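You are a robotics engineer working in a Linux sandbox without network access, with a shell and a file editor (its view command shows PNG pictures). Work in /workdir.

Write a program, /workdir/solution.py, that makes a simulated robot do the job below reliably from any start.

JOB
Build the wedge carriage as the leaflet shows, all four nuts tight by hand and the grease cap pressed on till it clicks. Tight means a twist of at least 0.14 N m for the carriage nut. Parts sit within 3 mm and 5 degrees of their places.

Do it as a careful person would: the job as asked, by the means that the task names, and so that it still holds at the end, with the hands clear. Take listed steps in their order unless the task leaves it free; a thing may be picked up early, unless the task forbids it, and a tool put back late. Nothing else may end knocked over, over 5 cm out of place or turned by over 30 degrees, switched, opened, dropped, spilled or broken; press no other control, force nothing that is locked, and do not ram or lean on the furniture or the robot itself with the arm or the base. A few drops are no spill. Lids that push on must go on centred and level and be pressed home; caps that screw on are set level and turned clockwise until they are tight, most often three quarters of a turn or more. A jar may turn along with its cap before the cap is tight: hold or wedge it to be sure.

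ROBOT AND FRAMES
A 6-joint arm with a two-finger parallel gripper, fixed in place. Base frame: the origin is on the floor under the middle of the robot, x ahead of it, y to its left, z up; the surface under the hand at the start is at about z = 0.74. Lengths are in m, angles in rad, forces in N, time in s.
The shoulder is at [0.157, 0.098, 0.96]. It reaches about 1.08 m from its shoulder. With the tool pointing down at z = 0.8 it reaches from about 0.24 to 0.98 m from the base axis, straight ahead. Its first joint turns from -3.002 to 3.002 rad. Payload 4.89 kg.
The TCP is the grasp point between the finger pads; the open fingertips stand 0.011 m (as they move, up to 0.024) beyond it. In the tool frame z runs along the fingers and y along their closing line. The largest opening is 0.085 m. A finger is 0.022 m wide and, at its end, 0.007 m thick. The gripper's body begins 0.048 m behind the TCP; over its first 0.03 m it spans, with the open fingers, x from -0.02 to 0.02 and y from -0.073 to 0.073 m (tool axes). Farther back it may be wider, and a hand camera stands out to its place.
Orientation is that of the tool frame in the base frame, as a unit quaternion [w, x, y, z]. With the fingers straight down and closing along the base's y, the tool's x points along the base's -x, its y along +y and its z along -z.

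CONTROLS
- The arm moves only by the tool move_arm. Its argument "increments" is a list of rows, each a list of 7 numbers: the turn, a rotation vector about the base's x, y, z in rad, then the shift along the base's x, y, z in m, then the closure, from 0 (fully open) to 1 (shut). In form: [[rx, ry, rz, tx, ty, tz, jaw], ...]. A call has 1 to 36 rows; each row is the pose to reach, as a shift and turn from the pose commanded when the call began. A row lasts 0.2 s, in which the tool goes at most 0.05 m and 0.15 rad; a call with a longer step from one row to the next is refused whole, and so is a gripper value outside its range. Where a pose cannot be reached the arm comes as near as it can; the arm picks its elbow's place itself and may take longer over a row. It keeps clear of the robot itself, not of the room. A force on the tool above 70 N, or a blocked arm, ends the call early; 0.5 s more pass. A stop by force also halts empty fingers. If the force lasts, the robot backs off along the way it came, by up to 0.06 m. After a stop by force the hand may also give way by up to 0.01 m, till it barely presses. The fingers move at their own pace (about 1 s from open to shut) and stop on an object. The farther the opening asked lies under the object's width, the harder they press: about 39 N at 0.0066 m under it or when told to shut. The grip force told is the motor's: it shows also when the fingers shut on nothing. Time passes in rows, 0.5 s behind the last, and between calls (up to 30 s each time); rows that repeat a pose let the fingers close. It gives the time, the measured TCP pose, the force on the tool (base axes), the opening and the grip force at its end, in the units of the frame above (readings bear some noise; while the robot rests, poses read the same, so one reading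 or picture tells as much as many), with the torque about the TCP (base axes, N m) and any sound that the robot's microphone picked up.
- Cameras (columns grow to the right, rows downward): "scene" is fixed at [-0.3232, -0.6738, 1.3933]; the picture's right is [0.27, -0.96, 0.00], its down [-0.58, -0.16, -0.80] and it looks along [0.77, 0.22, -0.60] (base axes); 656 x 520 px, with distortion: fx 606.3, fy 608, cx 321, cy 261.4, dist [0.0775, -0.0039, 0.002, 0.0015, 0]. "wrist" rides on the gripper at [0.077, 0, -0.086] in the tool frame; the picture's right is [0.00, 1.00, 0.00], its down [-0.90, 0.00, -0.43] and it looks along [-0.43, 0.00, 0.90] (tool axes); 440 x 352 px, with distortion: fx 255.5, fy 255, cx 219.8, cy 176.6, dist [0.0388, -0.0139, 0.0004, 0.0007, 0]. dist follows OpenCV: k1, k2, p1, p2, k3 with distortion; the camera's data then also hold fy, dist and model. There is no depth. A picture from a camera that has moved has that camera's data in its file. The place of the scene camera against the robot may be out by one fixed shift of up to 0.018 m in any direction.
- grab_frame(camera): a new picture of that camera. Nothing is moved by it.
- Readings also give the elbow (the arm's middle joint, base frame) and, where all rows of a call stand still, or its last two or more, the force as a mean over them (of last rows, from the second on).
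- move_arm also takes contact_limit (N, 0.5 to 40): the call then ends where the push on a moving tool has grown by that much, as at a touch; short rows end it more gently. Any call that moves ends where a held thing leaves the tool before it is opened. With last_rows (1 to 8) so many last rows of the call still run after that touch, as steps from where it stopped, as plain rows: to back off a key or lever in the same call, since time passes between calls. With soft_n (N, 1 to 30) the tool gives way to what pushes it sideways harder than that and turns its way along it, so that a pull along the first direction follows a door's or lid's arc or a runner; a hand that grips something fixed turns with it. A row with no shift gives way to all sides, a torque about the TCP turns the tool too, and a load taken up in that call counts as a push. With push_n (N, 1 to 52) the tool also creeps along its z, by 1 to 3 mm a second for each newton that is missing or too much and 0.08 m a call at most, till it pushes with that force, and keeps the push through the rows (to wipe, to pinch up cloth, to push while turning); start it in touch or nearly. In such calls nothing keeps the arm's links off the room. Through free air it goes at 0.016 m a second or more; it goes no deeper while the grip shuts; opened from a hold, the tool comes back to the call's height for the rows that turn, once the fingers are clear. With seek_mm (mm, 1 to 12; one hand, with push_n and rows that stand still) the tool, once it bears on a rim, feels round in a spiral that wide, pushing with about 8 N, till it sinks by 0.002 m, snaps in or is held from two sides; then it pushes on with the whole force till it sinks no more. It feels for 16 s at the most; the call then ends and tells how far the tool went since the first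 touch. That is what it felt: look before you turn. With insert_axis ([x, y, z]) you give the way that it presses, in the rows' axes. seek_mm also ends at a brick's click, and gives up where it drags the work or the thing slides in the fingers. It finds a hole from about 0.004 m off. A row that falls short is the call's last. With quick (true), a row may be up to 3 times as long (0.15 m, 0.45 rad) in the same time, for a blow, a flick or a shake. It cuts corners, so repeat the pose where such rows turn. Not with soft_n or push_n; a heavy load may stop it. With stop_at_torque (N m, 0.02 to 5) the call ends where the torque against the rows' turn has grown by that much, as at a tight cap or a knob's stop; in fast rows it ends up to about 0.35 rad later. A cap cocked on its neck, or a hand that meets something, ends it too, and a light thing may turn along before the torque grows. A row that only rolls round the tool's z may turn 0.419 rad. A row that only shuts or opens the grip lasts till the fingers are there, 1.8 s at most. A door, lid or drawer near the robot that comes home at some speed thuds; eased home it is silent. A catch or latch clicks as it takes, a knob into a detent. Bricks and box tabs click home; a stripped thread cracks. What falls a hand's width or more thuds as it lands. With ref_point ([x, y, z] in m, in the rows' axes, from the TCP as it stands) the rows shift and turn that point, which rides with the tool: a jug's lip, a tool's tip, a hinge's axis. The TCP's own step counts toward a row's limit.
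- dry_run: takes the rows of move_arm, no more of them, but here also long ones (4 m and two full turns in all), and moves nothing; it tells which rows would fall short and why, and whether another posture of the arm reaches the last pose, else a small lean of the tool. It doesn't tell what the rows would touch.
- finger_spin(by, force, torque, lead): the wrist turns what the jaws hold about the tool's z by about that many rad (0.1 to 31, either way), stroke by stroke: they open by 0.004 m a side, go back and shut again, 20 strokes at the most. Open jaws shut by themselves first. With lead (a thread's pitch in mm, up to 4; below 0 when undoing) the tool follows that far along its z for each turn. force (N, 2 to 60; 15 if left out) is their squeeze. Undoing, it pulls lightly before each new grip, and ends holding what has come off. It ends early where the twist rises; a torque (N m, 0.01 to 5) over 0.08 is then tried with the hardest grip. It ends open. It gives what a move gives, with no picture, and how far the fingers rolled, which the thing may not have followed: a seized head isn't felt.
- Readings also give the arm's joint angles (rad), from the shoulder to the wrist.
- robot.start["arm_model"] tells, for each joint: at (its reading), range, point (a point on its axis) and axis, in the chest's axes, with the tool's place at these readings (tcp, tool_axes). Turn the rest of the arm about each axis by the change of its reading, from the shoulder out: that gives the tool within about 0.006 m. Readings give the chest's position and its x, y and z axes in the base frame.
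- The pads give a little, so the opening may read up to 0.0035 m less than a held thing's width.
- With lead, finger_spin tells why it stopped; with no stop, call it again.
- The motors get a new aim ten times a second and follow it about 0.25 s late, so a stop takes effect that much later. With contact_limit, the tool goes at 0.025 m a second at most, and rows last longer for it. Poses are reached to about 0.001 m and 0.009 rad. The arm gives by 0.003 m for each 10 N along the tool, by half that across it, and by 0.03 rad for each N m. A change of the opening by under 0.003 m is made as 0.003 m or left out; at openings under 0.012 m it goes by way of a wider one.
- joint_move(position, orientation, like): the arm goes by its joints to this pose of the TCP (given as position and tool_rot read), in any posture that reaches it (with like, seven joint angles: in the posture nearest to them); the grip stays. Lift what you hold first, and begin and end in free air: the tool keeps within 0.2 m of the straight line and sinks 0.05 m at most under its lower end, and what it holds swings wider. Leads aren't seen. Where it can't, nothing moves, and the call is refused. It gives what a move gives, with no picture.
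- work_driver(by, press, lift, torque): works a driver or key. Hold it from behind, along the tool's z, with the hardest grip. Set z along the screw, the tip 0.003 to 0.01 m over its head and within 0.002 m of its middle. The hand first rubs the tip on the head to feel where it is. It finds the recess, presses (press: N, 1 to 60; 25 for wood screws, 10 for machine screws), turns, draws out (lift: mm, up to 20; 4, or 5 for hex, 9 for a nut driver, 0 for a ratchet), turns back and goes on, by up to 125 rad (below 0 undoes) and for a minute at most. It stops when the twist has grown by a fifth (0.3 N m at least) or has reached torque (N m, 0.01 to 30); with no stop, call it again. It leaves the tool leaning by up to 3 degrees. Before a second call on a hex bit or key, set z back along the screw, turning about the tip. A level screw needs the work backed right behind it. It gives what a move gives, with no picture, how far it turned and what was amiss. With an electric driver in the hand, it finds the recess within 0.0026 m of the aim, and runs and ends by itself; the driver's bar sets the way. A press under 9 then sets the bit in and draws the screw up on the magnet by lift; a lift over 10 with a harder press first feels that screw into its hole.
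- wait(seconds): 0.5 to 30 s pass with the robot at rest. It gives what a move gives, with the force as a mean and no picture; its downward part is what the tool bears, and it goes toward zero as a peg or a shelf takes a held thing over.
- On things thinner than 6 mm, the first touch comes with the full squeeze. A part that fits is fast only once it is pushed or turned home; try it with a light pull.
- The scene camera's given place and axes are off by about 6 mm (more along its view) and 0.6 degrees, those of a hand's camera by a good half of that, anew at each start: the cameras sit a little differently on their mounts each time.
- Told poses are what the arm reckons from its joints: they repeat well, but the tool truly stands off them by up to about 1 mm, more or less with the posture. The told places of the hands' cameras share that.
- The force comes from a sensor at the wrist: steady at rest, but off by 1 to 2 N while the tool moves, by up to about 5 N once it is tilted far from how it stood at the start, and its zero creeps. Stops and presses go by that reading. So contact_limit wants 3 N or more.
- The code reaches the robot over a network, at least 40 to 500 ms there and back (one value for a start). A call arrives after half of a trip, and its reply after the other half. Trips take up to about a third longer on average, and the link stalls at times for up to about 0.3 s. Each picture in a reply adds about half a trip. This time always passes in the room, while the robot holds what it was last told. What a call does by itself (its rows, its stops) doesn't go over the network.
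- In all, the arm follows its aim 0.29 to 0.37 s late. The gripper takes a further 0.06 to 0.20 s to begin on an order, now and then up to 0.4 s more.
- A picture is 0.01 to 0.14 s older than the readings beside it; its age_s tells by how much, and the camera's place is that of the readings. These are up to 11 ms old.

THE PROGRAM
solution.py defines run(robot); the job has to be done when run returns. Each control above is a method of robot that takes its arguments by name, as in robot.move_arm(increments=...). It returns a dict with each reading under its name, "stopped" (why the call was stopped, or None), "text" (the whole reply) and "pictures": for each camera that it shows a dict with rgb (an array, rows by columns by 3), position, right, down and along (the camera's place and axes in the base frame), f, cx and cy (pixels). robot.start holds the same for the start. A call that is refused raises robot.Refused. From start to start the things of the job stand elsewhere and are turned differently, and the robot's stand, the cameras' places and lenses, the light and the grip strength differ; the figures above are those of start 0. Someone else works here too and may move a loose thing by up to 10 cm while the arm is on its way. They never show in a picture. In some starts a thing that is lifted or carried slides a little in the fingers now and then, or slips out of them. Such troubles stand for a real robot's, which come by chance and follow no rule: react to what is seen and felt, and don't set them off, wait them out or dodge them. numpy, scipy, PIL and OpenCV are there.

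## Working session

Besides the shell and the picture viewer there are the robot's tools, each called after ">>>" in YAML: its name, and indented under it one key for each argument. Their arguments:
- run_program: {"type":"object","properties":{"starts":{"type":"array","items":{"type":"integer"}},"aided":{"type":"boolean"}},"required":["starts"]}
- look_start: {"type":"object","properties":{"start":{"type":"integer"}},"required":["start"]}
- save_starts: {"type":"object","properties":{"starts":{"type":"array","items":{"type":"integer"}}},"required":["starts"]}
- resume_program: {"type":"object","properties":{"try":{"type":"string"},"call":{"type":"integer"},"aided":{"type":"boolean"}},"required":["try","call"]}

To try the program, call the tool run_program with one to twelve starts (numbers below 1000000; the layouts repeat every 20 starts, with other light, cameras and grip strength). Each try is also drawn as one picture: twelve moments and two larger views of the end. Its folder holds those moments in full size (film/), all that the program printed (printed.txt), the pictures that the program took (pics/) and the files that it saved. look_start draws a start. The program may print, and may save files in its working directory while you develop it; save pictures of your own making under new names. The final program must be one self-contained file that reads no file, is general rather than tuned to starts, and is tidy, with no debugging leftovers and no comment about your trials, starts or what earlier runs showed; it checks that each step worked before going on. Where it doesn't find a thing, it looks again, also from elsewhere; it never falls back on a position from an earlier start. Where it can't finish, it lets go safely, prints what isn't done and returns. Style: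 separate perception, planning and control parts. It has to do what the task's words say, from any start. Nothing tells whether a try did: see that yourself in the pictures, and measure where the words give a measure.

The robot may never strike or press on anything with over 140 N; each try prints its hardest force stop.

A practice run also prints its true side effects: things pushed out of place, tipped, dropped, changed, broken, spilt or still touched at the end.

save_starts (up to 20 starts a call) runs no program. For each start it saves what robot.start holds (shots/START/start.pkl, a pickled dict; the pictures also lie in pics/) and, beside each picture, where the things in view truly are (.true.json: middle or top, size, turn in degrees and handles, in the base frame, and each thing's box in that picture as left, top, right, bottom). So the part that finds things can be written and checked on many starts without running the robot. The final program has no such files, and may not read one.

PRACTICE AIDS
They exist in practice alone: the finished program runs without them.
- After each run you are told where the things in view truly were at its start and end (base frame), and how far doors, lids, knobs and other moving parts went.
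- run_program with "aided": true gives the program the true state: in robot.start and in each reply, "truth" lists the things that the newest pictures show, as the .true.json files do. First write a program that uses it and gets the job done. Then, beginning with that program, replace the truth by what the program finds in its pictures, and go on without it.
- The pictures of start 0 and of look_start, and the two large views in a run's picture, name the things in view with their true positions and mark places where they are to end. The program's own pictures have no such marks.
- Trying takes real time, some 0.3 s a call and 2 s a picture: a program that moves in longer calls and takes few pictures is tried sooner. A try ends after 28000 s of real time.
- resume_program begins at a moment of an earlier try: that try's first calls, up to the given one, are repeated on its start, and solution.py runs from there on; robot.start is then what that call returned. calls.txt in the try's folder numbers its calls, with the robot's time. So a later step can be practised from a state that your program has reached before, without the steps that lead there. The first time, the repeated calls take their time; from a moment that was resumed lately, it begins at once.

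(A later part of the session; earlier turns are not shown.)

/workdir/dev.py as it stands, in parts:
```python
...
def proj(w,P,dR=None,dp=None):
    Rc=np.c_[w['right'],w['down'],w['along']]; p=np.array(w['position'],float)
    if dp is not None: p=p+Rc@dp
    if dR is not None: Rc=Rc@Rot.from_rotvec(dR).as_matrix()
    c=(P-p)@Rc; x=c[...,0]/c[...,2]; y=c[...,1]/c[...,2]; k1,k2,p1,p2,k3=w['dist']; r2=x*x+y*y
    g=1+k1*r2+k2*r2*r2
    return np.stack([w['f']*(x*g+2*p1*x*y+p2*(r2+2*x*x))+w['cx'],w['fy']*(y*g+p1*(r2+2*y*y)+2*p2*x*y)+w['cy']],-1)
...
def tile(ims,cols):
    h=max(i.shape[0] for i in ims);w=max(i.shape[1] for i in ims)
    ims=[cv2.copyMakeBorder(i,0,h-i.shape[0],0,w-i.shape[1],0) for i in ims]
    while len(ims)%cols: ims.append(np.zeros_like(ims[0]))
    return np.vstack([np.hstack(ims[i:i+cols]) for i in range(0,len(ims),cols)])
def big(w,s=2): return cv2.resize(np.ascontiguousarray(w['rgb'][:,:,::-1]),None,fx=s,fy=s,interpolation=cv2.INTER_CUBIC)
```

View /workdir/tmp/a.png

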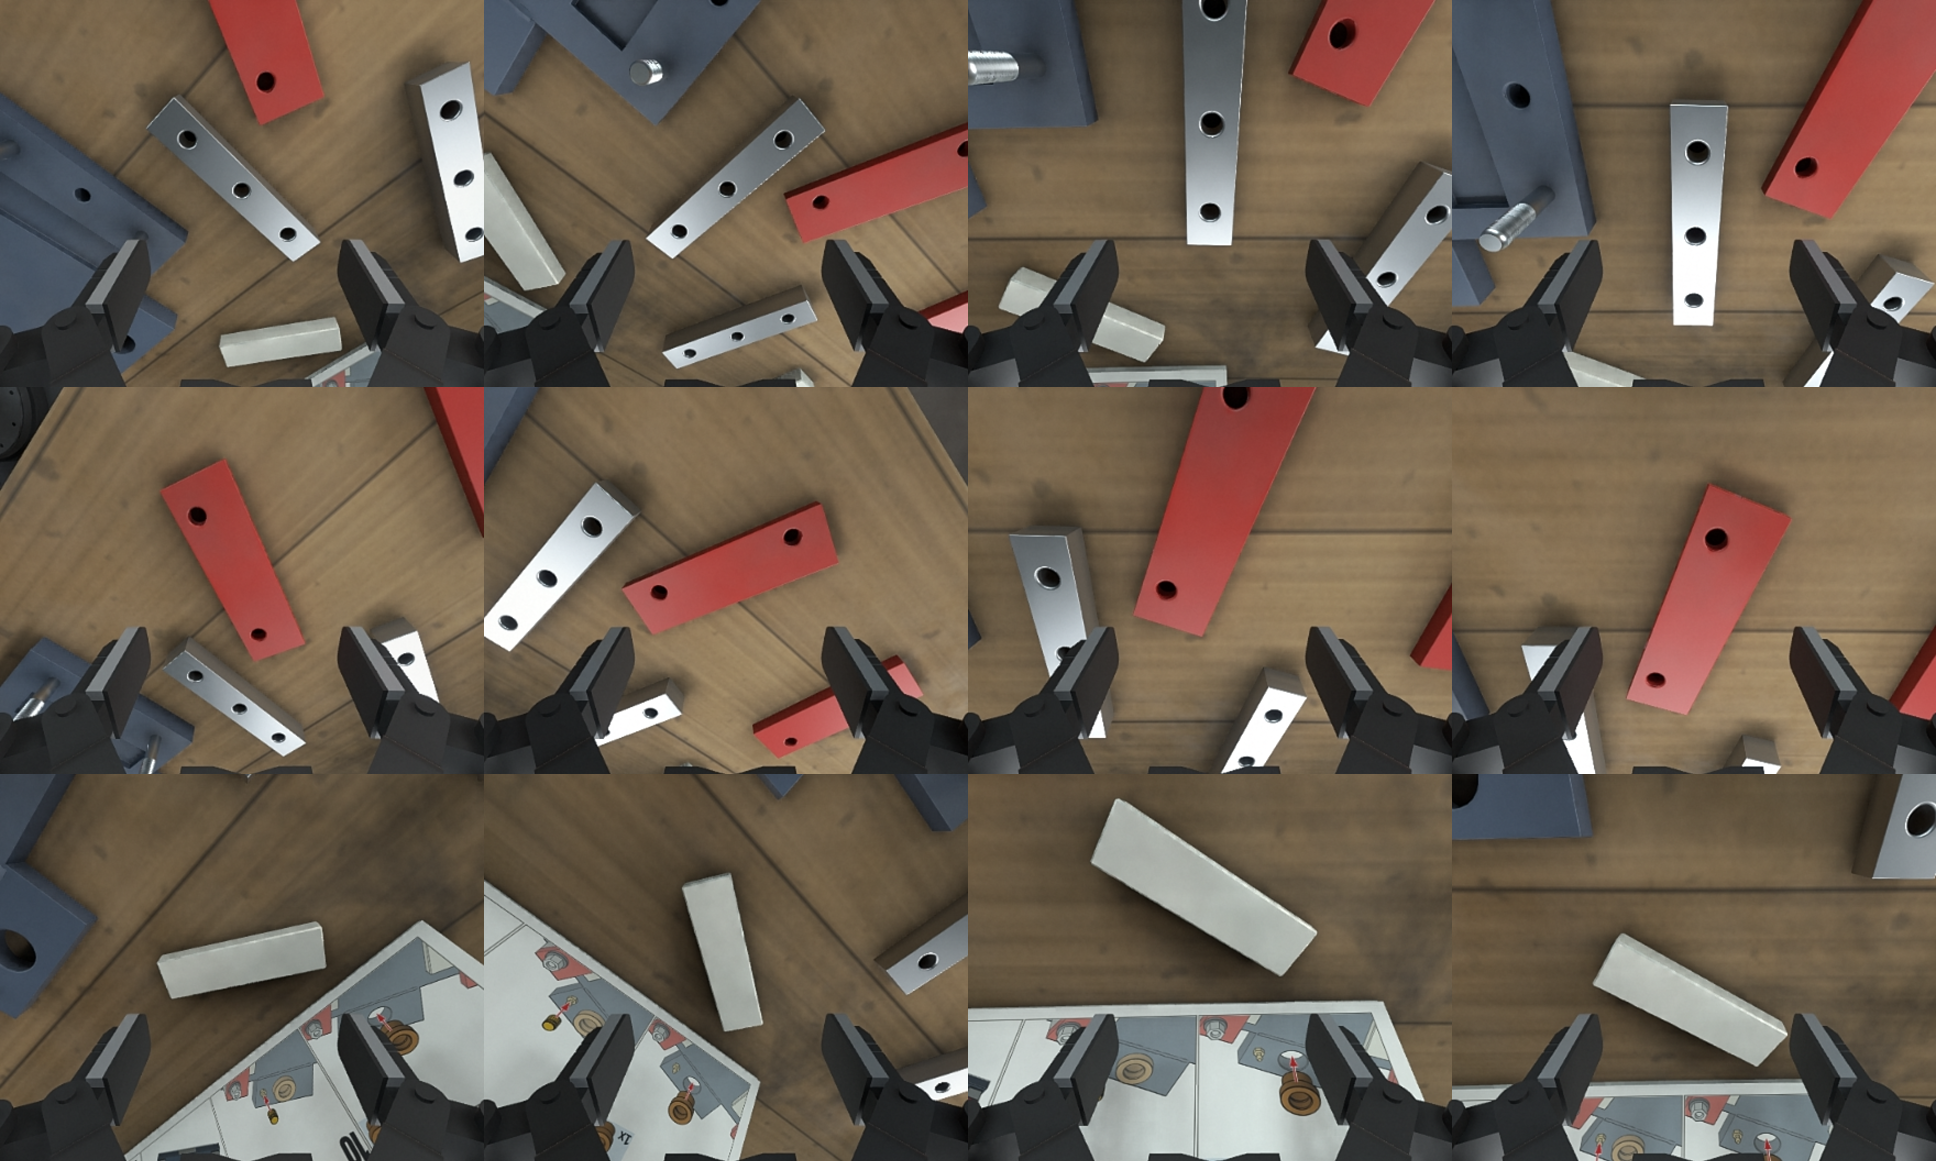

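View /workdir/tmp/b.png

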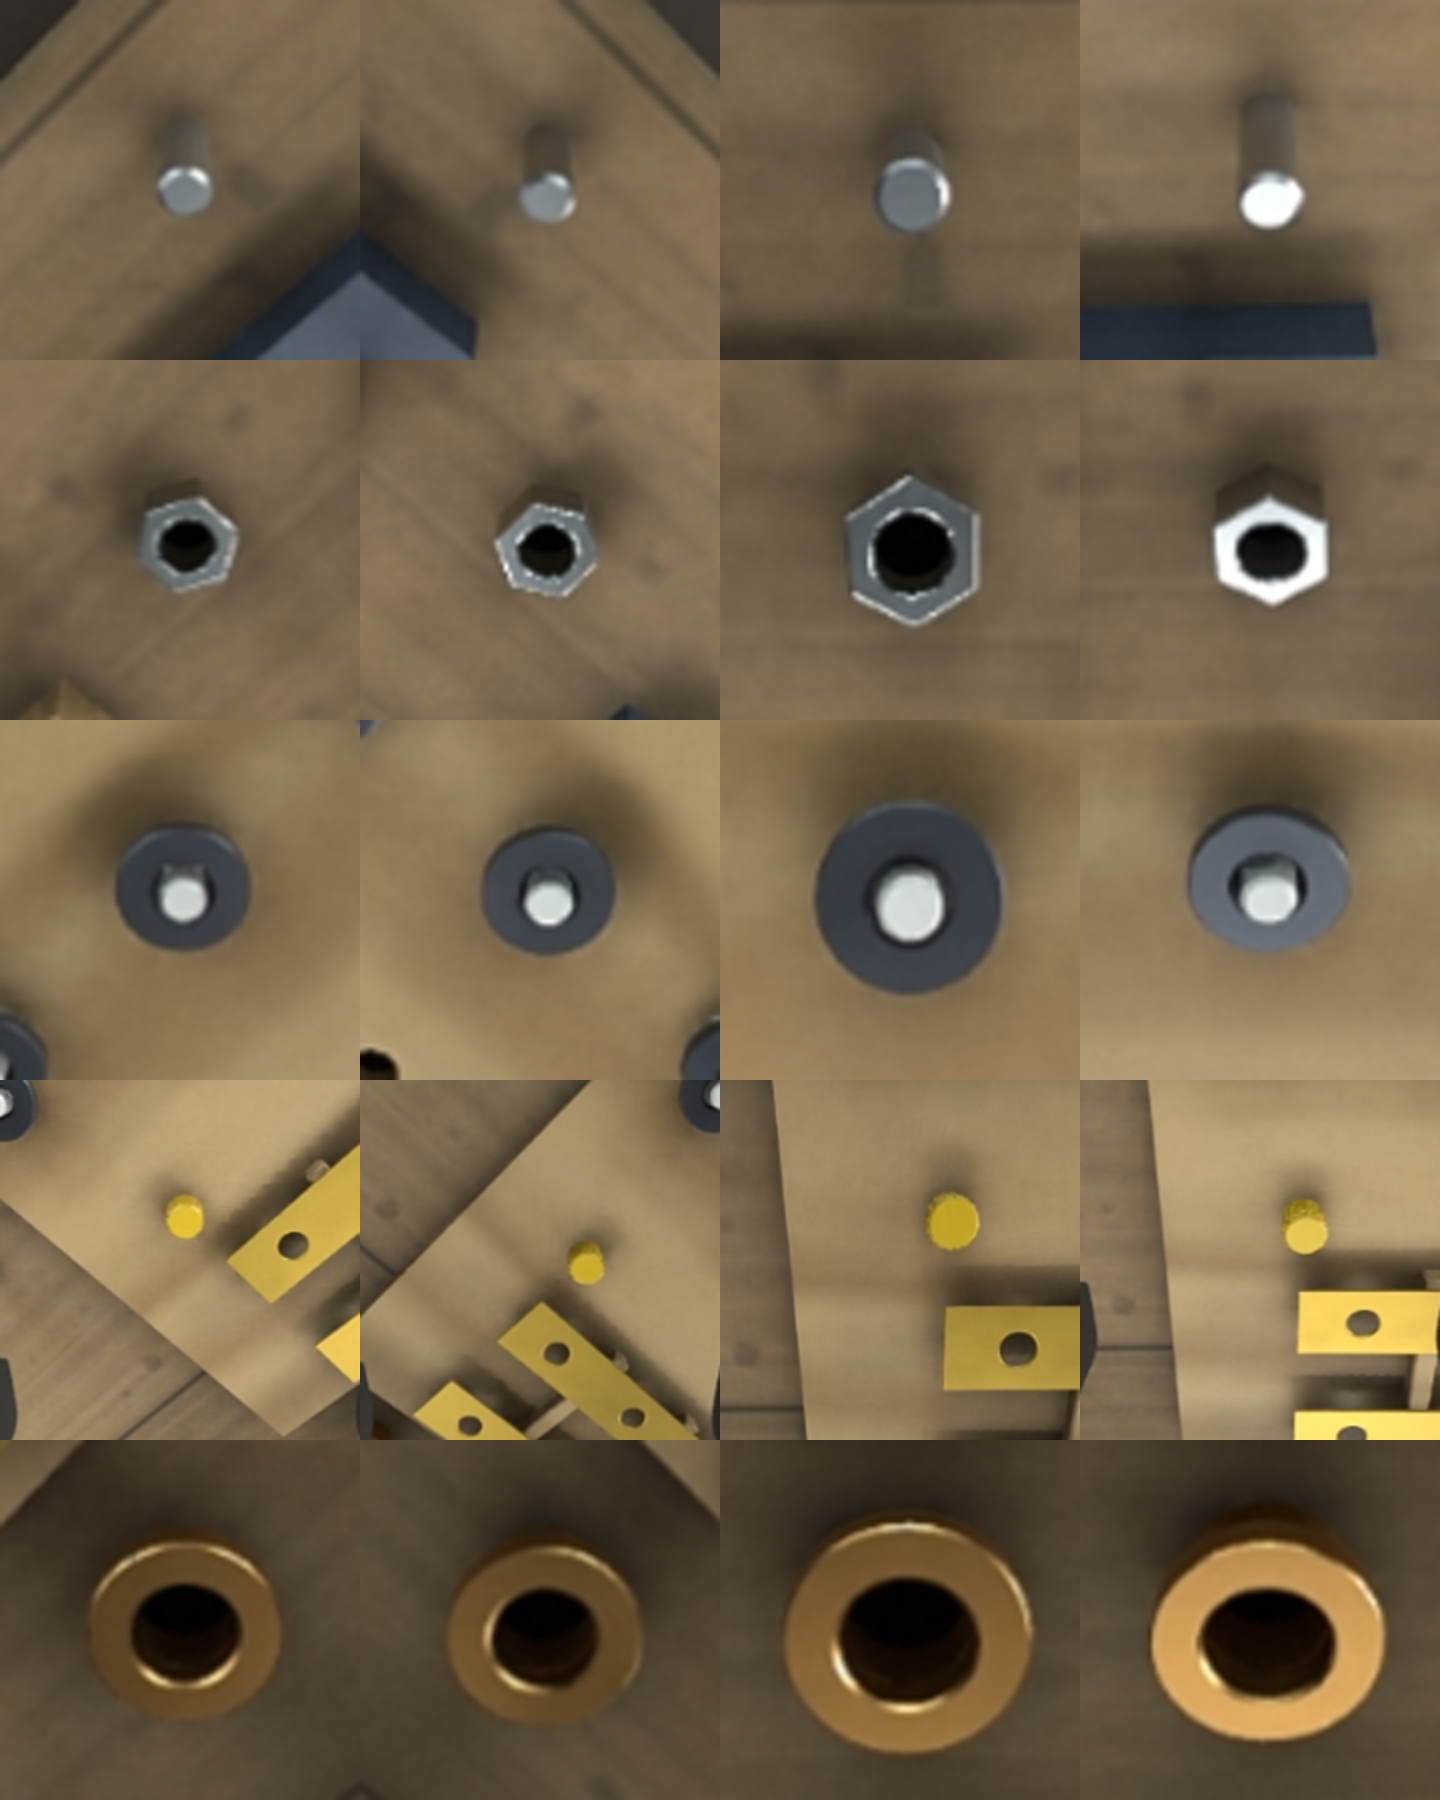

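```bash
cd /workdir; cat > meas.py <<'EOF'
from dev import *
from scipy.optimize import least_squares
from scipy.ndimage import map_coordinates
def seg(a,b,step=0.003,trim=0.002):
    a=np.array(a,float);b=np.array(b,float);return a,b
def line(a,b,n,trim=0.08):
    a=np.array(a,float);b=np.array(b,float);t=np.linspace(trim,1-trim,n)[:,None]
    d=(b-a)/np.linalg.norm(b-a); return a+(b-a)*t,np.tile([d[1],-d[0],0],(n,1))
def circ(x,y,z,r,n=24):
    a=np.arange(n)*2*np.pi/n; N=np.c_[np.cos(a),np.sin(a),0*a]; return np.array([x,y,z])+r*N,N
def poly(pts,z,ns):
    o=[line([*pts[i],z],[*pts[(i+1)%len(pts)],z],ns[i]) for i in range(len(pts)) if ns[i]]
    return np.vstack([a for a,b in o]),np.vstack([b for a,b in o])
def rect(x,y,z,a,b,ns): return poly([(x-a,y-b),(x+a,y-b),(x+a,y+b),(x-a,y+b)],z,ns)
def measure(views,model,par,free,ranges=(5,3,2,1.5,1.5),draw=None,thr=4):
    # model(par)-> list of (P,N,mode) ; mode 'far' : only where the side face is hidden
    def world(par):
        Rz=Rot.from_euler('z',par['yaw']).as_matrix(); o=model(par)
        return np.vstack([a[0] for a in o])@Rz.T+[par['x'],par['y'],0],np.vstack([a[1] for a in o])@Rz.T,np.concatenate([[a[2]]*len(a[0]) for a in o]),np.concatenate([[i]*len(a[0]) for i,a in enumerate(o)])
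    def pj(i,P,par): return proj(views[i],P+[par.get(f'ox{i}',0),par.get(f'oy{i}',0),par.get(f'oz{i}',0)],np.array([par['rx'],par['ry'],par['rz']]),np.array([par['tx'],par['ty'],par['tz']]))
    for rg in ranges:
        P,N,M,G=world(par); obs=[]
        for i,w in enumerate(views):
            uv=pj(i,P,par); T=np.cross([0,0,1],N); t=pj(i,P+1e-4*T,par)-uv; t/=np.linalg.norm(t,axis=1)[:,None]; n=np.c_[t[:,1],-t[:,0]]
            n*=np.sign(((pj(i,P+1e-4*N,par)-uv)*n).sum(1))[:,None]
            facing=((w['position']-P)*N).sum(1)
            ok=(uv[:,0]>8)&(uv[:,0]<432)&(uv[:,1]>8)&(uv[:,1]<300)&((uv[:,1]<212)|(abs(uv[:,0]-220)<80))
            ok&=np.where(M=='far',facing<0,np.where(M=='near',facing>0,True))
            s=np.arange(-rg-1,rg+1.01,0.25); im=w['rgb'].astype(np.float32)
            pr=0
            for k in (-1,0,1):
                q=(uv[:,None]+s[None,:,None]*n[:,None]+k*t[:,None]).astype(np.float32); pr=pr+cv2.remap(im,q[...,0],q[...,1],cv2.INTER_CUBIC)/3
            g=np.linalg.norm(pr[:,6:]-pr[:,:-6],axis=2); ss=s[3:-3]; j=np.clip(g.argmax(1),1,len(ss)-2); r=np.arange(len(g))
            a,b,c=g[r,j-1],g[r,j],g[r,j+1]; d=ss[j]+0.25*np.clip(0.5*(a-c)/(a-2*b+c-1e-9),-1,1); ok&=(b>thr)&(b>=a)&(b>=c)
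            obs.append((ok,(uv+d[:,None]*n)[ok],n[ok]))
        def res(x,split=False):
            p=dict(par); p.update(zip(free,x)); P=world(p)[0]
            r=[((pj(i,P[ok],p)-q)*n).sum(1) for i,(ok,q,n) in enumerate(obs)]
            return r if split else np.concatenate(r+[np.array([p[k]/0.001 for k in free if k[:2] in('ox','oy','oz')])])
        o=least_squares(res,[par[k] for k in free],loss='cauchy',f_scale=0.25 if rg<3 else 1,x_scale=1e-3); par.update(zip(free,o.x))
    r=res(o.x,True); print('med',np.round([np.median(abs(a)) if len(a) else 0 for a in r],2))
    gg=np.concatenate([G[ok] for ok,_,_ in obs]); rr=np.concatenate(r)
    print('grp',[(int(k),int((gg==k).sum()),round(float(np.median(rr[gg==k])),2),round(float(np.median(abs(rr[gg==k]))),2)) for k in np.unique(gg)])
    print({k:round(float(v*1000 if k!='yaw' else np.degrees(v)),2) for k,v in par.items() if k in free})
    if draw:
        P=world(par)[0]; ims=[]
        for i in draw:
            im=big(views[i],2)
            for u in pj(i,P,par): cv2.circle(im,tuple(np.round(u*2+0.5).astype(int).tolist()),1,(0,255,0),-1)
            ims.append(im)
        cv2.imwrite('tmp/a.png',tile(ims,2))
    return par
if __name__=='__main__':
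    L=pickle.load(open('runs/003_start0/log.pkl','rb'))
    V=[l[1] for l in L if l[0]=='plate']
    def plate(p):
        z=p['z']; o=[(*poly([(-p['W'],p['D']),(-p['W'],-p['D']),(p['W'],-p['D']),(p['W'],p['D']),(0.05,p['D']),(-0.05,p['D'])],z,[30,40,30,12,0,12]),'far')]
        o.append((*poly([(-p['lw'],p['D']),(p['lw'],p['D']),(p['lw'],p['ly']),(-p['lw'],p['ly'])],p['lz'],[0,10,20,10]),'far'))
        for s in(-1,1): o.append((*rect(s*p['px'],0,z,p['pw'],p['pl'],[6,20,6,20]),'near'))
        for s in(-1,1): o.append((*circ(s*p['hx'],0,z,p['hr']),'all'))
        o.append((*circ(0,p['by'],p['lz'],p['br'],36),'all'))
        for s in(-1,1):
            for t in (-1,1): o.append((*circ(s*p['sx'],t*p['sy'],p['sz'],p['sr']),'far'))
        return o
    par=dict(x=0.468,y=-0.3826,yaw=np.radians(-133.5),z=0.752,W=0.125,D=0.075,lw=0.046,ly=0.123,lz=0.757,px=0.072,pw=0.0152,pl=0.0555,hx=0.108,hr=0.0052,by=0.1,br=0.014,sx=0.108,sy=0.046,sz=0.795,sr=0.0045,rx=0,ry=0,rz=0,tx=0,ty=0,tz=0)
    cam=['rx','ry','rz','tx','ty','tz']
    par=measure(V,plate,par,['x','y','yaw','z','lz','sz']+cam,(7,5,3))
    par=measure(V,plate,par,list(par),draw=[1,8,9,14])
    for i in range(len(V)): par.update({f'ox{i}':0,f'oy{i}':0,f'oz{i}':0})
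    par=measure(V,plate,par,list(par),(1.5,1.5))
    pickle.dump(par,open('tmp/par.pkl','wb'))
EOF
python3 meas.py
```

```text
med [0.31 0.27 0.29 0.3  0.29 0.31 0.28 0.29 0.32 0.3  0.26 0.29 0.52 0.38 0.5  0.42 0.35]
grp [(0, 1390, -0.03, 0.19), (1, 483, -1.08, 1.1), (2, 288, -0.17, 0.29), (3, 269, -0.16, 0.29), (4, 336, 0.22, 0.22), (5, 330, 0.22, 0.25), (6, 505, -0.05, 0.48), (7, 137, 0.3, 1.42), (8, 139, -0.38, 1.08), (9, 105, 0.39, 1.49), (10, 133, 0.15, 1.37)]
{'x': 467.74, 'y': -382.29, 'yaw': -133.58, 'z': 754.83, 'lz': 756.27, 'sz': 797.75, 'rx': -1.54, 'ry': 2.58, 'rz': 3.45, 'tx': -1.16, 'ty': 0.16, 'tz': -4.98}
med [0.14 0.14 0.16 0.14 0.15 0.15 0.17 0.14 0.14 0.18 0.21 0.19 0.21 0.18 0.2  0.22 0.16]
grp [(0, 1374, -0.01, 0.17), (1, 492, 0.02, 0.18), (2, 288, -0.02, 0.24), (3, 269, 0.01, 0.16), (4, 336, 0.02, 0.17), (5, 335, 0.03, 0.17), (6, 503, -0.01, 0.13), (7, 149, 0.02, 0.15), (8, 149, 0.04, 0.13), (9, 141, -0.06, 0.14), (10, 149, 0.04, 0.13)]
{'x': 467.65, 'y': -382.24, 'yaw': -133.56, 'z': 754.98, 'W': 125.06, 'D': 75.0, 'lw': 47.85, 'ly': 125.16, 'lz': 754.82, 'px': 71.99, 'pw': 15.42, 'pl': 55.32, 'hx': 107.97, 'hr': 5.0, 'by': 100.02, 'br': 14.14, 'sx': 107.92, 'sy': 48.04, 'sz': 798.31, 'sr': 4.03, 'rx': -2.91, 'ry': 2.4, 'rz': 2.76, 'tx': -1.05, 'ty': -0.22, 'tz': -5.32}
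med [0.14 0.13 0.15 0.14 0.15 0.13 0.16 0.11 0.09 0.17 0.16 0.15 0.16 0.14 0.13 0.14 0.12]
grp [(0, 1388, -0.01, 0.14), (1, 492, 0.0, 0.13), (2, 288, -0.03, 0.21), (3, 269, 0.01, 0.14), (4, 336, 0.01, 0.13), (5, 333, 0.02, 0.12), (6, 502, -0.01, 0.11), (7, 149, -0.01, 0.13), (8, 147, 0.03, 0.14), (9, 142, -0.02, 0.13), (10, 151, 0.04, 0.15)]
{'x': 467.67, 'y': -382.21, 'yaw': -133.6, 'z': 754.87, 'W': 125.06, 'D': 74.98, 'lw': 47.8, 'ly': 125.08, 'lz': 754.77, 'px': 72.0, 'pw': 15.47, 'pl': 55.25, 'hx': 107.97, 'hr': 5.01, 'by': 99.93, 'br': 14.12, 'sx': 107.93, 'sy': 47.98, 'sz': 798.25, 'sr': 4.02, 'rx': -3.2, 'ry': 1.2, 'rz': 2.87, 'tx': -0.7, 'ty': -0.33, 'tz': -5.12, 'ox0': 0.14, 'oy0': -0.05, 'oz0': -0.03, 'ox1': -0.04, 'oy1': -0.09, 'oz1': -0.22, 'ox2': 0.12, 'oy2': -0.12, 'oz2': 0.15, 'ox3': -0.07, 'oy3': 0.08, 'oz3': 0.03, 'ox4': -0.01, 'oy4': -0.09, 'oz4': 0.19, 'ox5': 0.1, 'oy5': -0.12, 'oz5': -0.14, 'ox6': -0.0, 'oy6': -0.19, 'oz6': 0.06, 'ox7': -0.09, 'oy7': 0.12, 'oz7': -0.08, 'ox8': 0.0, 'oy8': 0.12, 'oz8': -0.07, 'ox9': -0.06, 'oy9': 0.22, 'oz9': 0.11, 'ox10': -0.12, 'oy10': 0.18, 'oz10': 0.37, 'ox11': 0.31, 'oy11': 0.02, 'oz11': -0.21, 'ox12': 0.14, 'oy12': 0.01, 'oz12': 0.3, 'ox13': -0.08, 'oy13': 0.11, 'oz13': -0.01, 'ox14': -0.08, 'oy14': -0.17, 'oz14': -0.11, 'ox15': 0.53, 'oy15': -0.02, 'oz15': -0.23, 'ox16': -0.19, 'oy16': 0.03, 'oz16': 0.11}
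```

View /workdir/tmp/a.png

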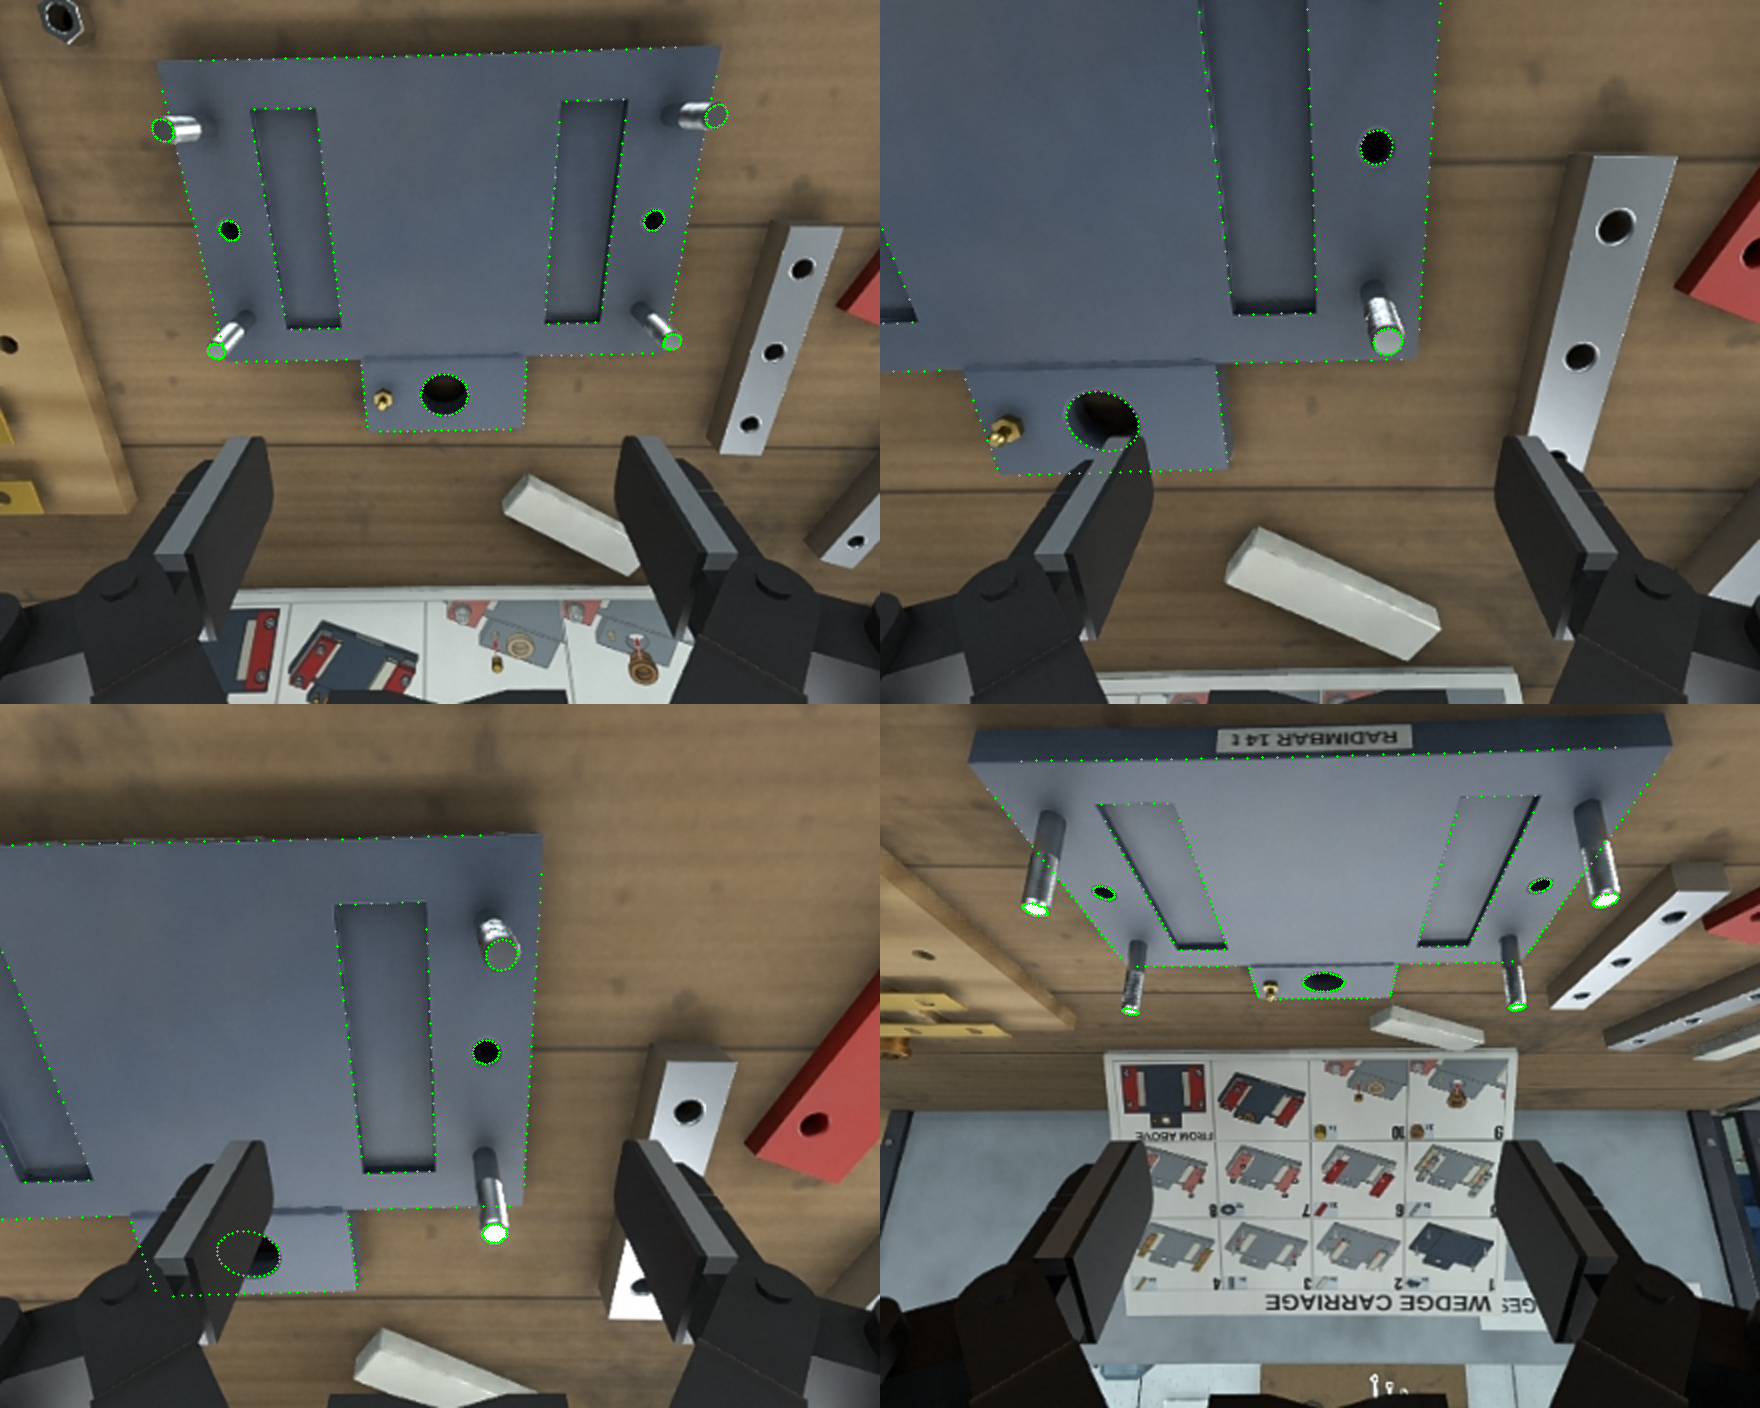

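```bash
cd /workdir; cat > tmp/m2.py <<'EOF'
import sys; sys.path.insert(0,'.')
from meas import *
L=pickle.load(open('runs/003_start0/log.pkl','rb'))
c=pickle.load(open('tmp/par.pkl','rb')); cam={k:c[k] for k in ['rx','ry','rz','tx','ty','tz']}
for i,(tag,w,d) in enumerate(L):
    if tag in('scene','jaw') or (i>18 and i%2): continue
    Rc=np.c_[w['right'],w['down'],w['along']]; t=w['position']+Rc@[0,0.0327,0.1103]
    print(tag,d['position'],np.round((t-d['position'])*1000,1),end=' | ' if i%4 else '\n')
print()
def V(t): return [l[1] for l in L if l[0]==t]
def go(t,model,draw=None,**p):
    print('==',t); p={'yaw':0,**p}; free=[k for k in p if k!='yaw' or p['yaw']]; p.update(cam)
    p=measure(V(t),model,p,['x','y']+(['yaw'] if p['yaw'] else []),(5,3)); return measure(V(t),model,p,free,(3,2,1.5,1.5),draw=draw)
r=np.radians
def bar(p): return [(*rect(0,0,p['z'],p['a'],p['b'],[8,30,8,30]),'far')]+[(*circ(p['hx'],y,p['z'],p['r']),'all') for y in(-p['hy'],p['hy'])]
def bar3(p): return bar(p)+[(*circ(p['hx'],0,p['z'],p['r0']),'all')]
go('spacer',bar3,x=0.65,y=-0.301,yaw=r(-136),z=0.758,a=0.013,b=0.07,hx=0,hy=0.048,r=0.0055,r0=0.0055)
go('keeper',bar,x=0.652,y=-0.187,yaw=r(-156),z=0.75,a=0.021,b=0.07,hx=0.007,hy=0.048,r=0.0055)
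go('shim',bar3,x=0.32,y=-0.695,yaw=r(-45),z=0.7635,a=0.013,b=0.07,hx=0,hy=0.048,r=0.0055,r0=0.0055)
go('pad',lambda p:[(*rect(0,0,p['z'],p['a'],p['b'],[8,30,8,30]),'far')],x=0.686,y=-0.463,yaw=r(-77),z=0.753,a=0.015,b=0.055)
go('dowel',lambda p:[(*circ(0,0,p['z'],p['r']),'all')],x=0.456,y=-0.226,z=0.768,r=0.0048)
def nut(p):
    a=np.arange(6)*np.pi/3; R=p['a']/np.cos(np.pi/6)
    return [(*poly(list(zip(R*np.cos(a),R*np.sin(a))),p['z'],[5]*6),'all'),(*circ(0,0,p['z'],p['r']),'all')]
go('nut',nut,x=0.287,y=-0.439,yaw=r(17),z=0.75,a=0.0085,r=0.005)
go('washer',lambda p:[(*circ(0,0,p['z'],p['R']),'far'),(*circ(0,0,p['z'],p['r']),'all'),(*circ(0,0,p['pz'],p['pr']),'far')],x=0.264,y=-0.599,z=0.766,R=0.0125,r=0.0055,pz=0.77,pr=0.004)
go('bush',lambda p:[(*circ(0,0,p['z'],p['R']),'far'),(*circ(0,0,p['z'],p['r']),'all')],x=0.352,y=-0.824,z=0.763,R=0.018,r=0.01)
go('cap',lambda p:[(*circ(0,0,p['z'],p['R']),'far'),(*circ(0,0,p['z0'],p['R']),'near')],x=0.2445,y=-0.7235,z=0.766,z0=0.754,R=0.007,draw=[0,1,2,3])
EOF
python3 tmp/m2.py
```

```text
plate [0.486, -0.4003, 0.9296] [ 0.6  0.8 -0.3]
plate [0.486, -0.4001, 0.9298] [ 0.3  0.5 -0.5] | plate [0.4859, -0.4, 0.9297] [ 0.3  0.5 -0.2] | plate [0.4858, -0.4, 0.9301] [0.2 0.8 0.1]
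plate [0.4858, -0.4, 0.9301] [0.1 0.4 0.2] | plate [0.4858, -0.4001, 0.9302] [ 0.5  0.3 -0.1] | plate [0.4859, -0.4001, 0.9302] [0.5 0.5 0. ]
plate [0.4859, -0.4001, 0.9301] [ 0.3  0.9 -0.1] | plate [0.5779, -0.365, 0.8397] [ 0.4  0.6 -0.2] | plate [0.5286, -0.3148, 0.8398] [ 0.4  0.6 -0. ] | plate [0.401, -0.442, 0.8399] [ 0.2  0.4 -0.1]
plate [0.4513, -0.4921, 0.8401] [ 0.4  0.6 -0.3] | plate [0.557, -0.4704, 0.8397] [0.4 0.5 0. ] | plate [0.4438, -0.3565, 0.9098] [ 0.3  0.6 -0.1] | plate [0.4009, -0.3153, 0.9102] [ 0.3  0.7 -0.3]
plate [0.4332, -0.4527, 0.9106] [ 0.3  0.1 -0.4] | plate [0.5398, -0.3468, 0.9095] [ 0.4  0.8 -0. ] | spacer [0.6506, -0.301, 0.8382] [ 0.3  0.8 -0. ]
spacer [0.6431, -0.294, 0.7977] [0.4 0.4 0.3] | keeper [0.6527, -0.1871, 0.8302] [ 0.4  0.6 -0.1]
keeper [0.6449, -0.1801, 0.79] [ 0.9  0.6 -0. ] | pad [0.6868, -0.4631, 0.8332] [ 0.4  0.5 -0.1]
pad [0.6793, -0.456, 0.7931] [ 0.2  0.4 -0.2] | dowel [0.4566, -0.2265, 0.8487] [ 0.5  0.5 -0.2]
dowel [0.4497, -0.2192, 0.8082] [ 0.3  0.5 -0.7] | nut [0.2874, -0.4395, 0.8298] [ 0.3  0.6 -0.4]
nut [0.2812, -0.4323, 0.7899] [0.4 0.6 0.1] | washer [0.2645, -0.5999, 0.8457] [ 0.6  0.8 -0.1]
washer [0.2577, -0.5922, 0.8061] [ 0.2  0.2 -0.2] | shim [0.321, -0.6955, 0.8432] [ 0.4  0.6 -0.2]
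shim [0.3138, -0.6885, 0.8034] [ 0.2  0.2 -0.2] | cap [0.246, -0.7358, 0.85] [ 0.4  0.4 -0.1]
cap [0.2393, -0.7287, 0.8107] [ 0.3  0.4 -0.3] | bush [0.3529, -0.8246, 0.8431] [ 0.5  0.4 -0.1]
bush [0.3458, -0.818, 0.8031] [ 0.4  1.2 -0.3] | 
== spacer
med [0.48 0.47 0.36 0.31]
grp [(0, 220, 0.37, 0.37), (1, 79, 0.23, 0.48), (2, 96, -0.21, 0.47), (3, 96, 0.27, 0.43)]
{'yaw': -136.18, 'x': 649.52, 'y': -299.3}
med [0.11 0.1  0.16 0.15]
grp [(0, 219, -0.02, 0.12), (1, 79, -0.0, 0.18), (2, 91, 0.04, 0.19), (3, 92, 0.03, 0.13)]
{'yaw': -136.21, 'x': 649.66, 'y': -299.49, 'z': 756.97, 'a': 12.98, 'b': 70.03, 'hx': 0.06, 'hy': 47.82, 'r': 5.32, 'r0': 5.3}
== keeper
med [0.52 0.75 0.74 0.51]
grp [(0, 192, 0.58, 0.66), (1, 81, 0.09, 0.83), (2, 96, -0.18, 0.55)]
{'yaw': -155.98, 'x': 651.43, 'y': -185.46}
med [0.25 0.2  0.12 0.22]
grp [(0, 192, 0.01, 0.16), (1, 81, 0.0, 0.22), (2, 94, -0.04, 0.26)]
{'yaw': -156.03, 'x': 652.08, 'y': -185.59, 'z': 748.65, 'a': 21.0, 'b': 70.02, 'hx': 8.06, 'hy': 47.99, 'r': 5.52}
== shim
med [0.34 0.4  0.51 0.49]
grp [(0, 169, 0.23, 0.35), (1, 90, 0.11, 0.62), (2, 88, 0.04, 0.49), (3, 96, 0.08, 0.48)]
{'yaw': -45.06, 'x': 320.48, 'y': -693.85}
med [0.14 0.38 0.13 0.11]
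grp [(0, 121, 0.0, 0.13), (1, 90, 0.05, 0.19), (2, 89, -0.04, 0.18), (3, 96, -0.0, 0.16)]
{'yaw': -45.06, 'x': 444.58, 'y': -818.21, 'z': 762.02, 'a': -161.93, 'b': 6.84, 'hx': -175.25, 'hy': 48.02, 'r': 5.45, 'r0': 5.45}
== pad
med [0.24 0.64 0.31 0.56]
grp [(0, 174, 0.24, 0.45)]
{'yaw': -77.09, 'x': 685.66, 'y': -461.66}
med [0.1  0.1  0.14 0.07]
grp [(0, 120, -0.01, 0.1)]
{'yaw': -77.11, 'x': 714.16, 'y': -834.17, 'z': 751.2, 'a': -353.78, 'b': 47.31}
== dowel
med [0.46 0.91 0.55 0.6 ]
grp [(0, 96, 0.38, 0.56)]
{'x': 456.17, 'y': -224.14}
med [0.22 0.25 0.2  0.55]
grp [(0, 95, -0.03, 0.28)]
{'x': 456.58, 'y': -224.52, 'z': 766.22, 'r': 4.63}
== nut
med [0.34 0.3  0.45 0.42]
grp [(0, 118, -0.03, 0.36), (1, 96, -0.35, 0.39)]
{'yaw': 16.8, 'x': 287.7, 'y': -438.09}
med [0.26 0.18 0.2  0.32]
grp [(0, 120, 0.01, 0.27), (1, 96, 0.01, 0.19)]
{'yaw': 17.03, 'x': 287.76, 'y': -438.1, 'z': 749.8, 'a': 8.58, 'r': 5.24}
== washer
med [0.52 0.45 0.66 0.65]
grp [(0, 56, 0.28, 0.36), (1, 81, 1.15, 1.19), (2, 52, 0.18, 0.46)]
{'x': 263.71, 'y': -597.75}
med [0.17 0.18 0.17 0.19]
grp [(0, 47, 0.18, 0.65), (1, 95, -0.0, 0.12), (2, 52, 0.0, 0.11)]
{'x': 264.12, 'y': -598.0, 'z': 768.37, 'R': 11.62, 'r': 4.18, 'pz': 768.38, 'pr': 4.17}
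== bush
med [0.57 0.57 0.28 0.5 ]
grp [(0, 54, 0.45, 0.45), (1, 96, -0.06, 0.48)]
{'x': 352.01, 'y': -822.89}
med [0.22 0.16 0.25 0.26]
grp [(0, 54, -0.02, 0.32), (1, 95, 0.03, 0.19)]
{'x': 352.58, 'y': -823.48, 'z': 761.2, 'R': 17.97, 'r': 10.05}
== cap
med [0.47 1.29 1.65 1.51]
grp [(0, 25, 0.72, 1.65), (1, 35, 0.4, 0.67)]
{'x': 247.14, 'y': -721.49}
med [0.25 0.83 0.85 0.69]
grp [(0, 17, -0.02, 0.69), (1, 31, 0.03, 0.49)]
{'x': 246.93, 'y': -720.79, 'z': 764.59, 'z0': 758.11, 'R': 7.26}
```

```bash
cd /workdir; cat > exp.py <<'EOF'
import numpy as np, pickle, time, json
from scipy.spatial.transform import Rotation as R
def rot(q): return R.from_quat([q[1],q[2],q[3],q[0]])
def ori(yaw,lean=(0,0,0)): return R.from_rotvec(lean)*R.from_euler('z',yaw)*R.from_quat([0,1,0,0])
class Arm:
    def __init__(s, robot):
        s.r=robot; s.o=robot.start; s.p=np.array(robot.start['position']); s.jaw=0.; s.yaw=0.; s.lean=np.zeros(3); s.log=[]
    def go(s,p,yaw=None,lean=(0,0,0),jaw=None,**kw):
        p=np.array(p,float); yaw=s.yaw if yaw is None else yaw; jaw=s.jaw if jaw is None else jaw; lean=np.array(lean,float)
        d=p-s.p; n=int(max(1,np.ceil(np.linalg.norm(d)/0.045),np.ceil((abs(yaw-s.yaw)+np.linalg.norm(lean-s.lean))/0.14)))
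        R0=ori(s.yaw,s.lean)
        rows=[list((ori(s.yaw+(yaw-s.yaw)*k/n,s.lean+(lean-s.lean)*k/n)*R0.inv()).as_rotvec())+list(d*k/n)+[jaw] for k in range(1,n+1)]
        o=s.r.move_arm(increments=[[float(x) for x in r] for r in rows],**kw)
        if o['stopped']: print(o['text'])
        s.p=p; s.yaw=yaw; s.lean=lean; s.jaw=jaw; s.o=o
        return o
    def snap(s,tag,cam='wrist'):
        o=s.r.grab_frame(camera=cam); s.log.append((tag,o['pictures'][cam],{k:v for k,v in s.o.items() if k not in('pictures',)},o.get('truth'))); return o
EOF
cat > solution.py <<'EOF'
import sys; sys.path.insert(0,'/workdir')
from exp import *
def run(robot):
    a=Arm(robot); t=time.time()
    pl=[x for x in robot.start['truth'] if x['name']=='carriage plate'][0]
    c=np.array(pl['centre']); b0=np.arctan2(c[1],c[0]-0.06)
    k=0
    for db in np.radians([-55,-33,-11,11,33,55]):
        b=b0+db; f=np.array([np.cos(b),np.sin(b),0]); l=np.array([-f[1],f[0],0])
        ring=[(0.42,0),(0.62,0),(0.70,0.35)]
        for r,le in ring[::1 if k%2==0 else -1]:
            a.go(f*r+[0.06,0,0.98],b,-l*le); a.snap('survey')
        k+=1
    for dy in (-2.0,-0.7,0.7,2.0):
        a.go([c[0],c[1],0.93],b0+dy); a.snap('plate')
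    pickle.dump(a.log,open('log.pkl','wb')); print(time.time()-t)
EOF
```

```text
(no output)
```

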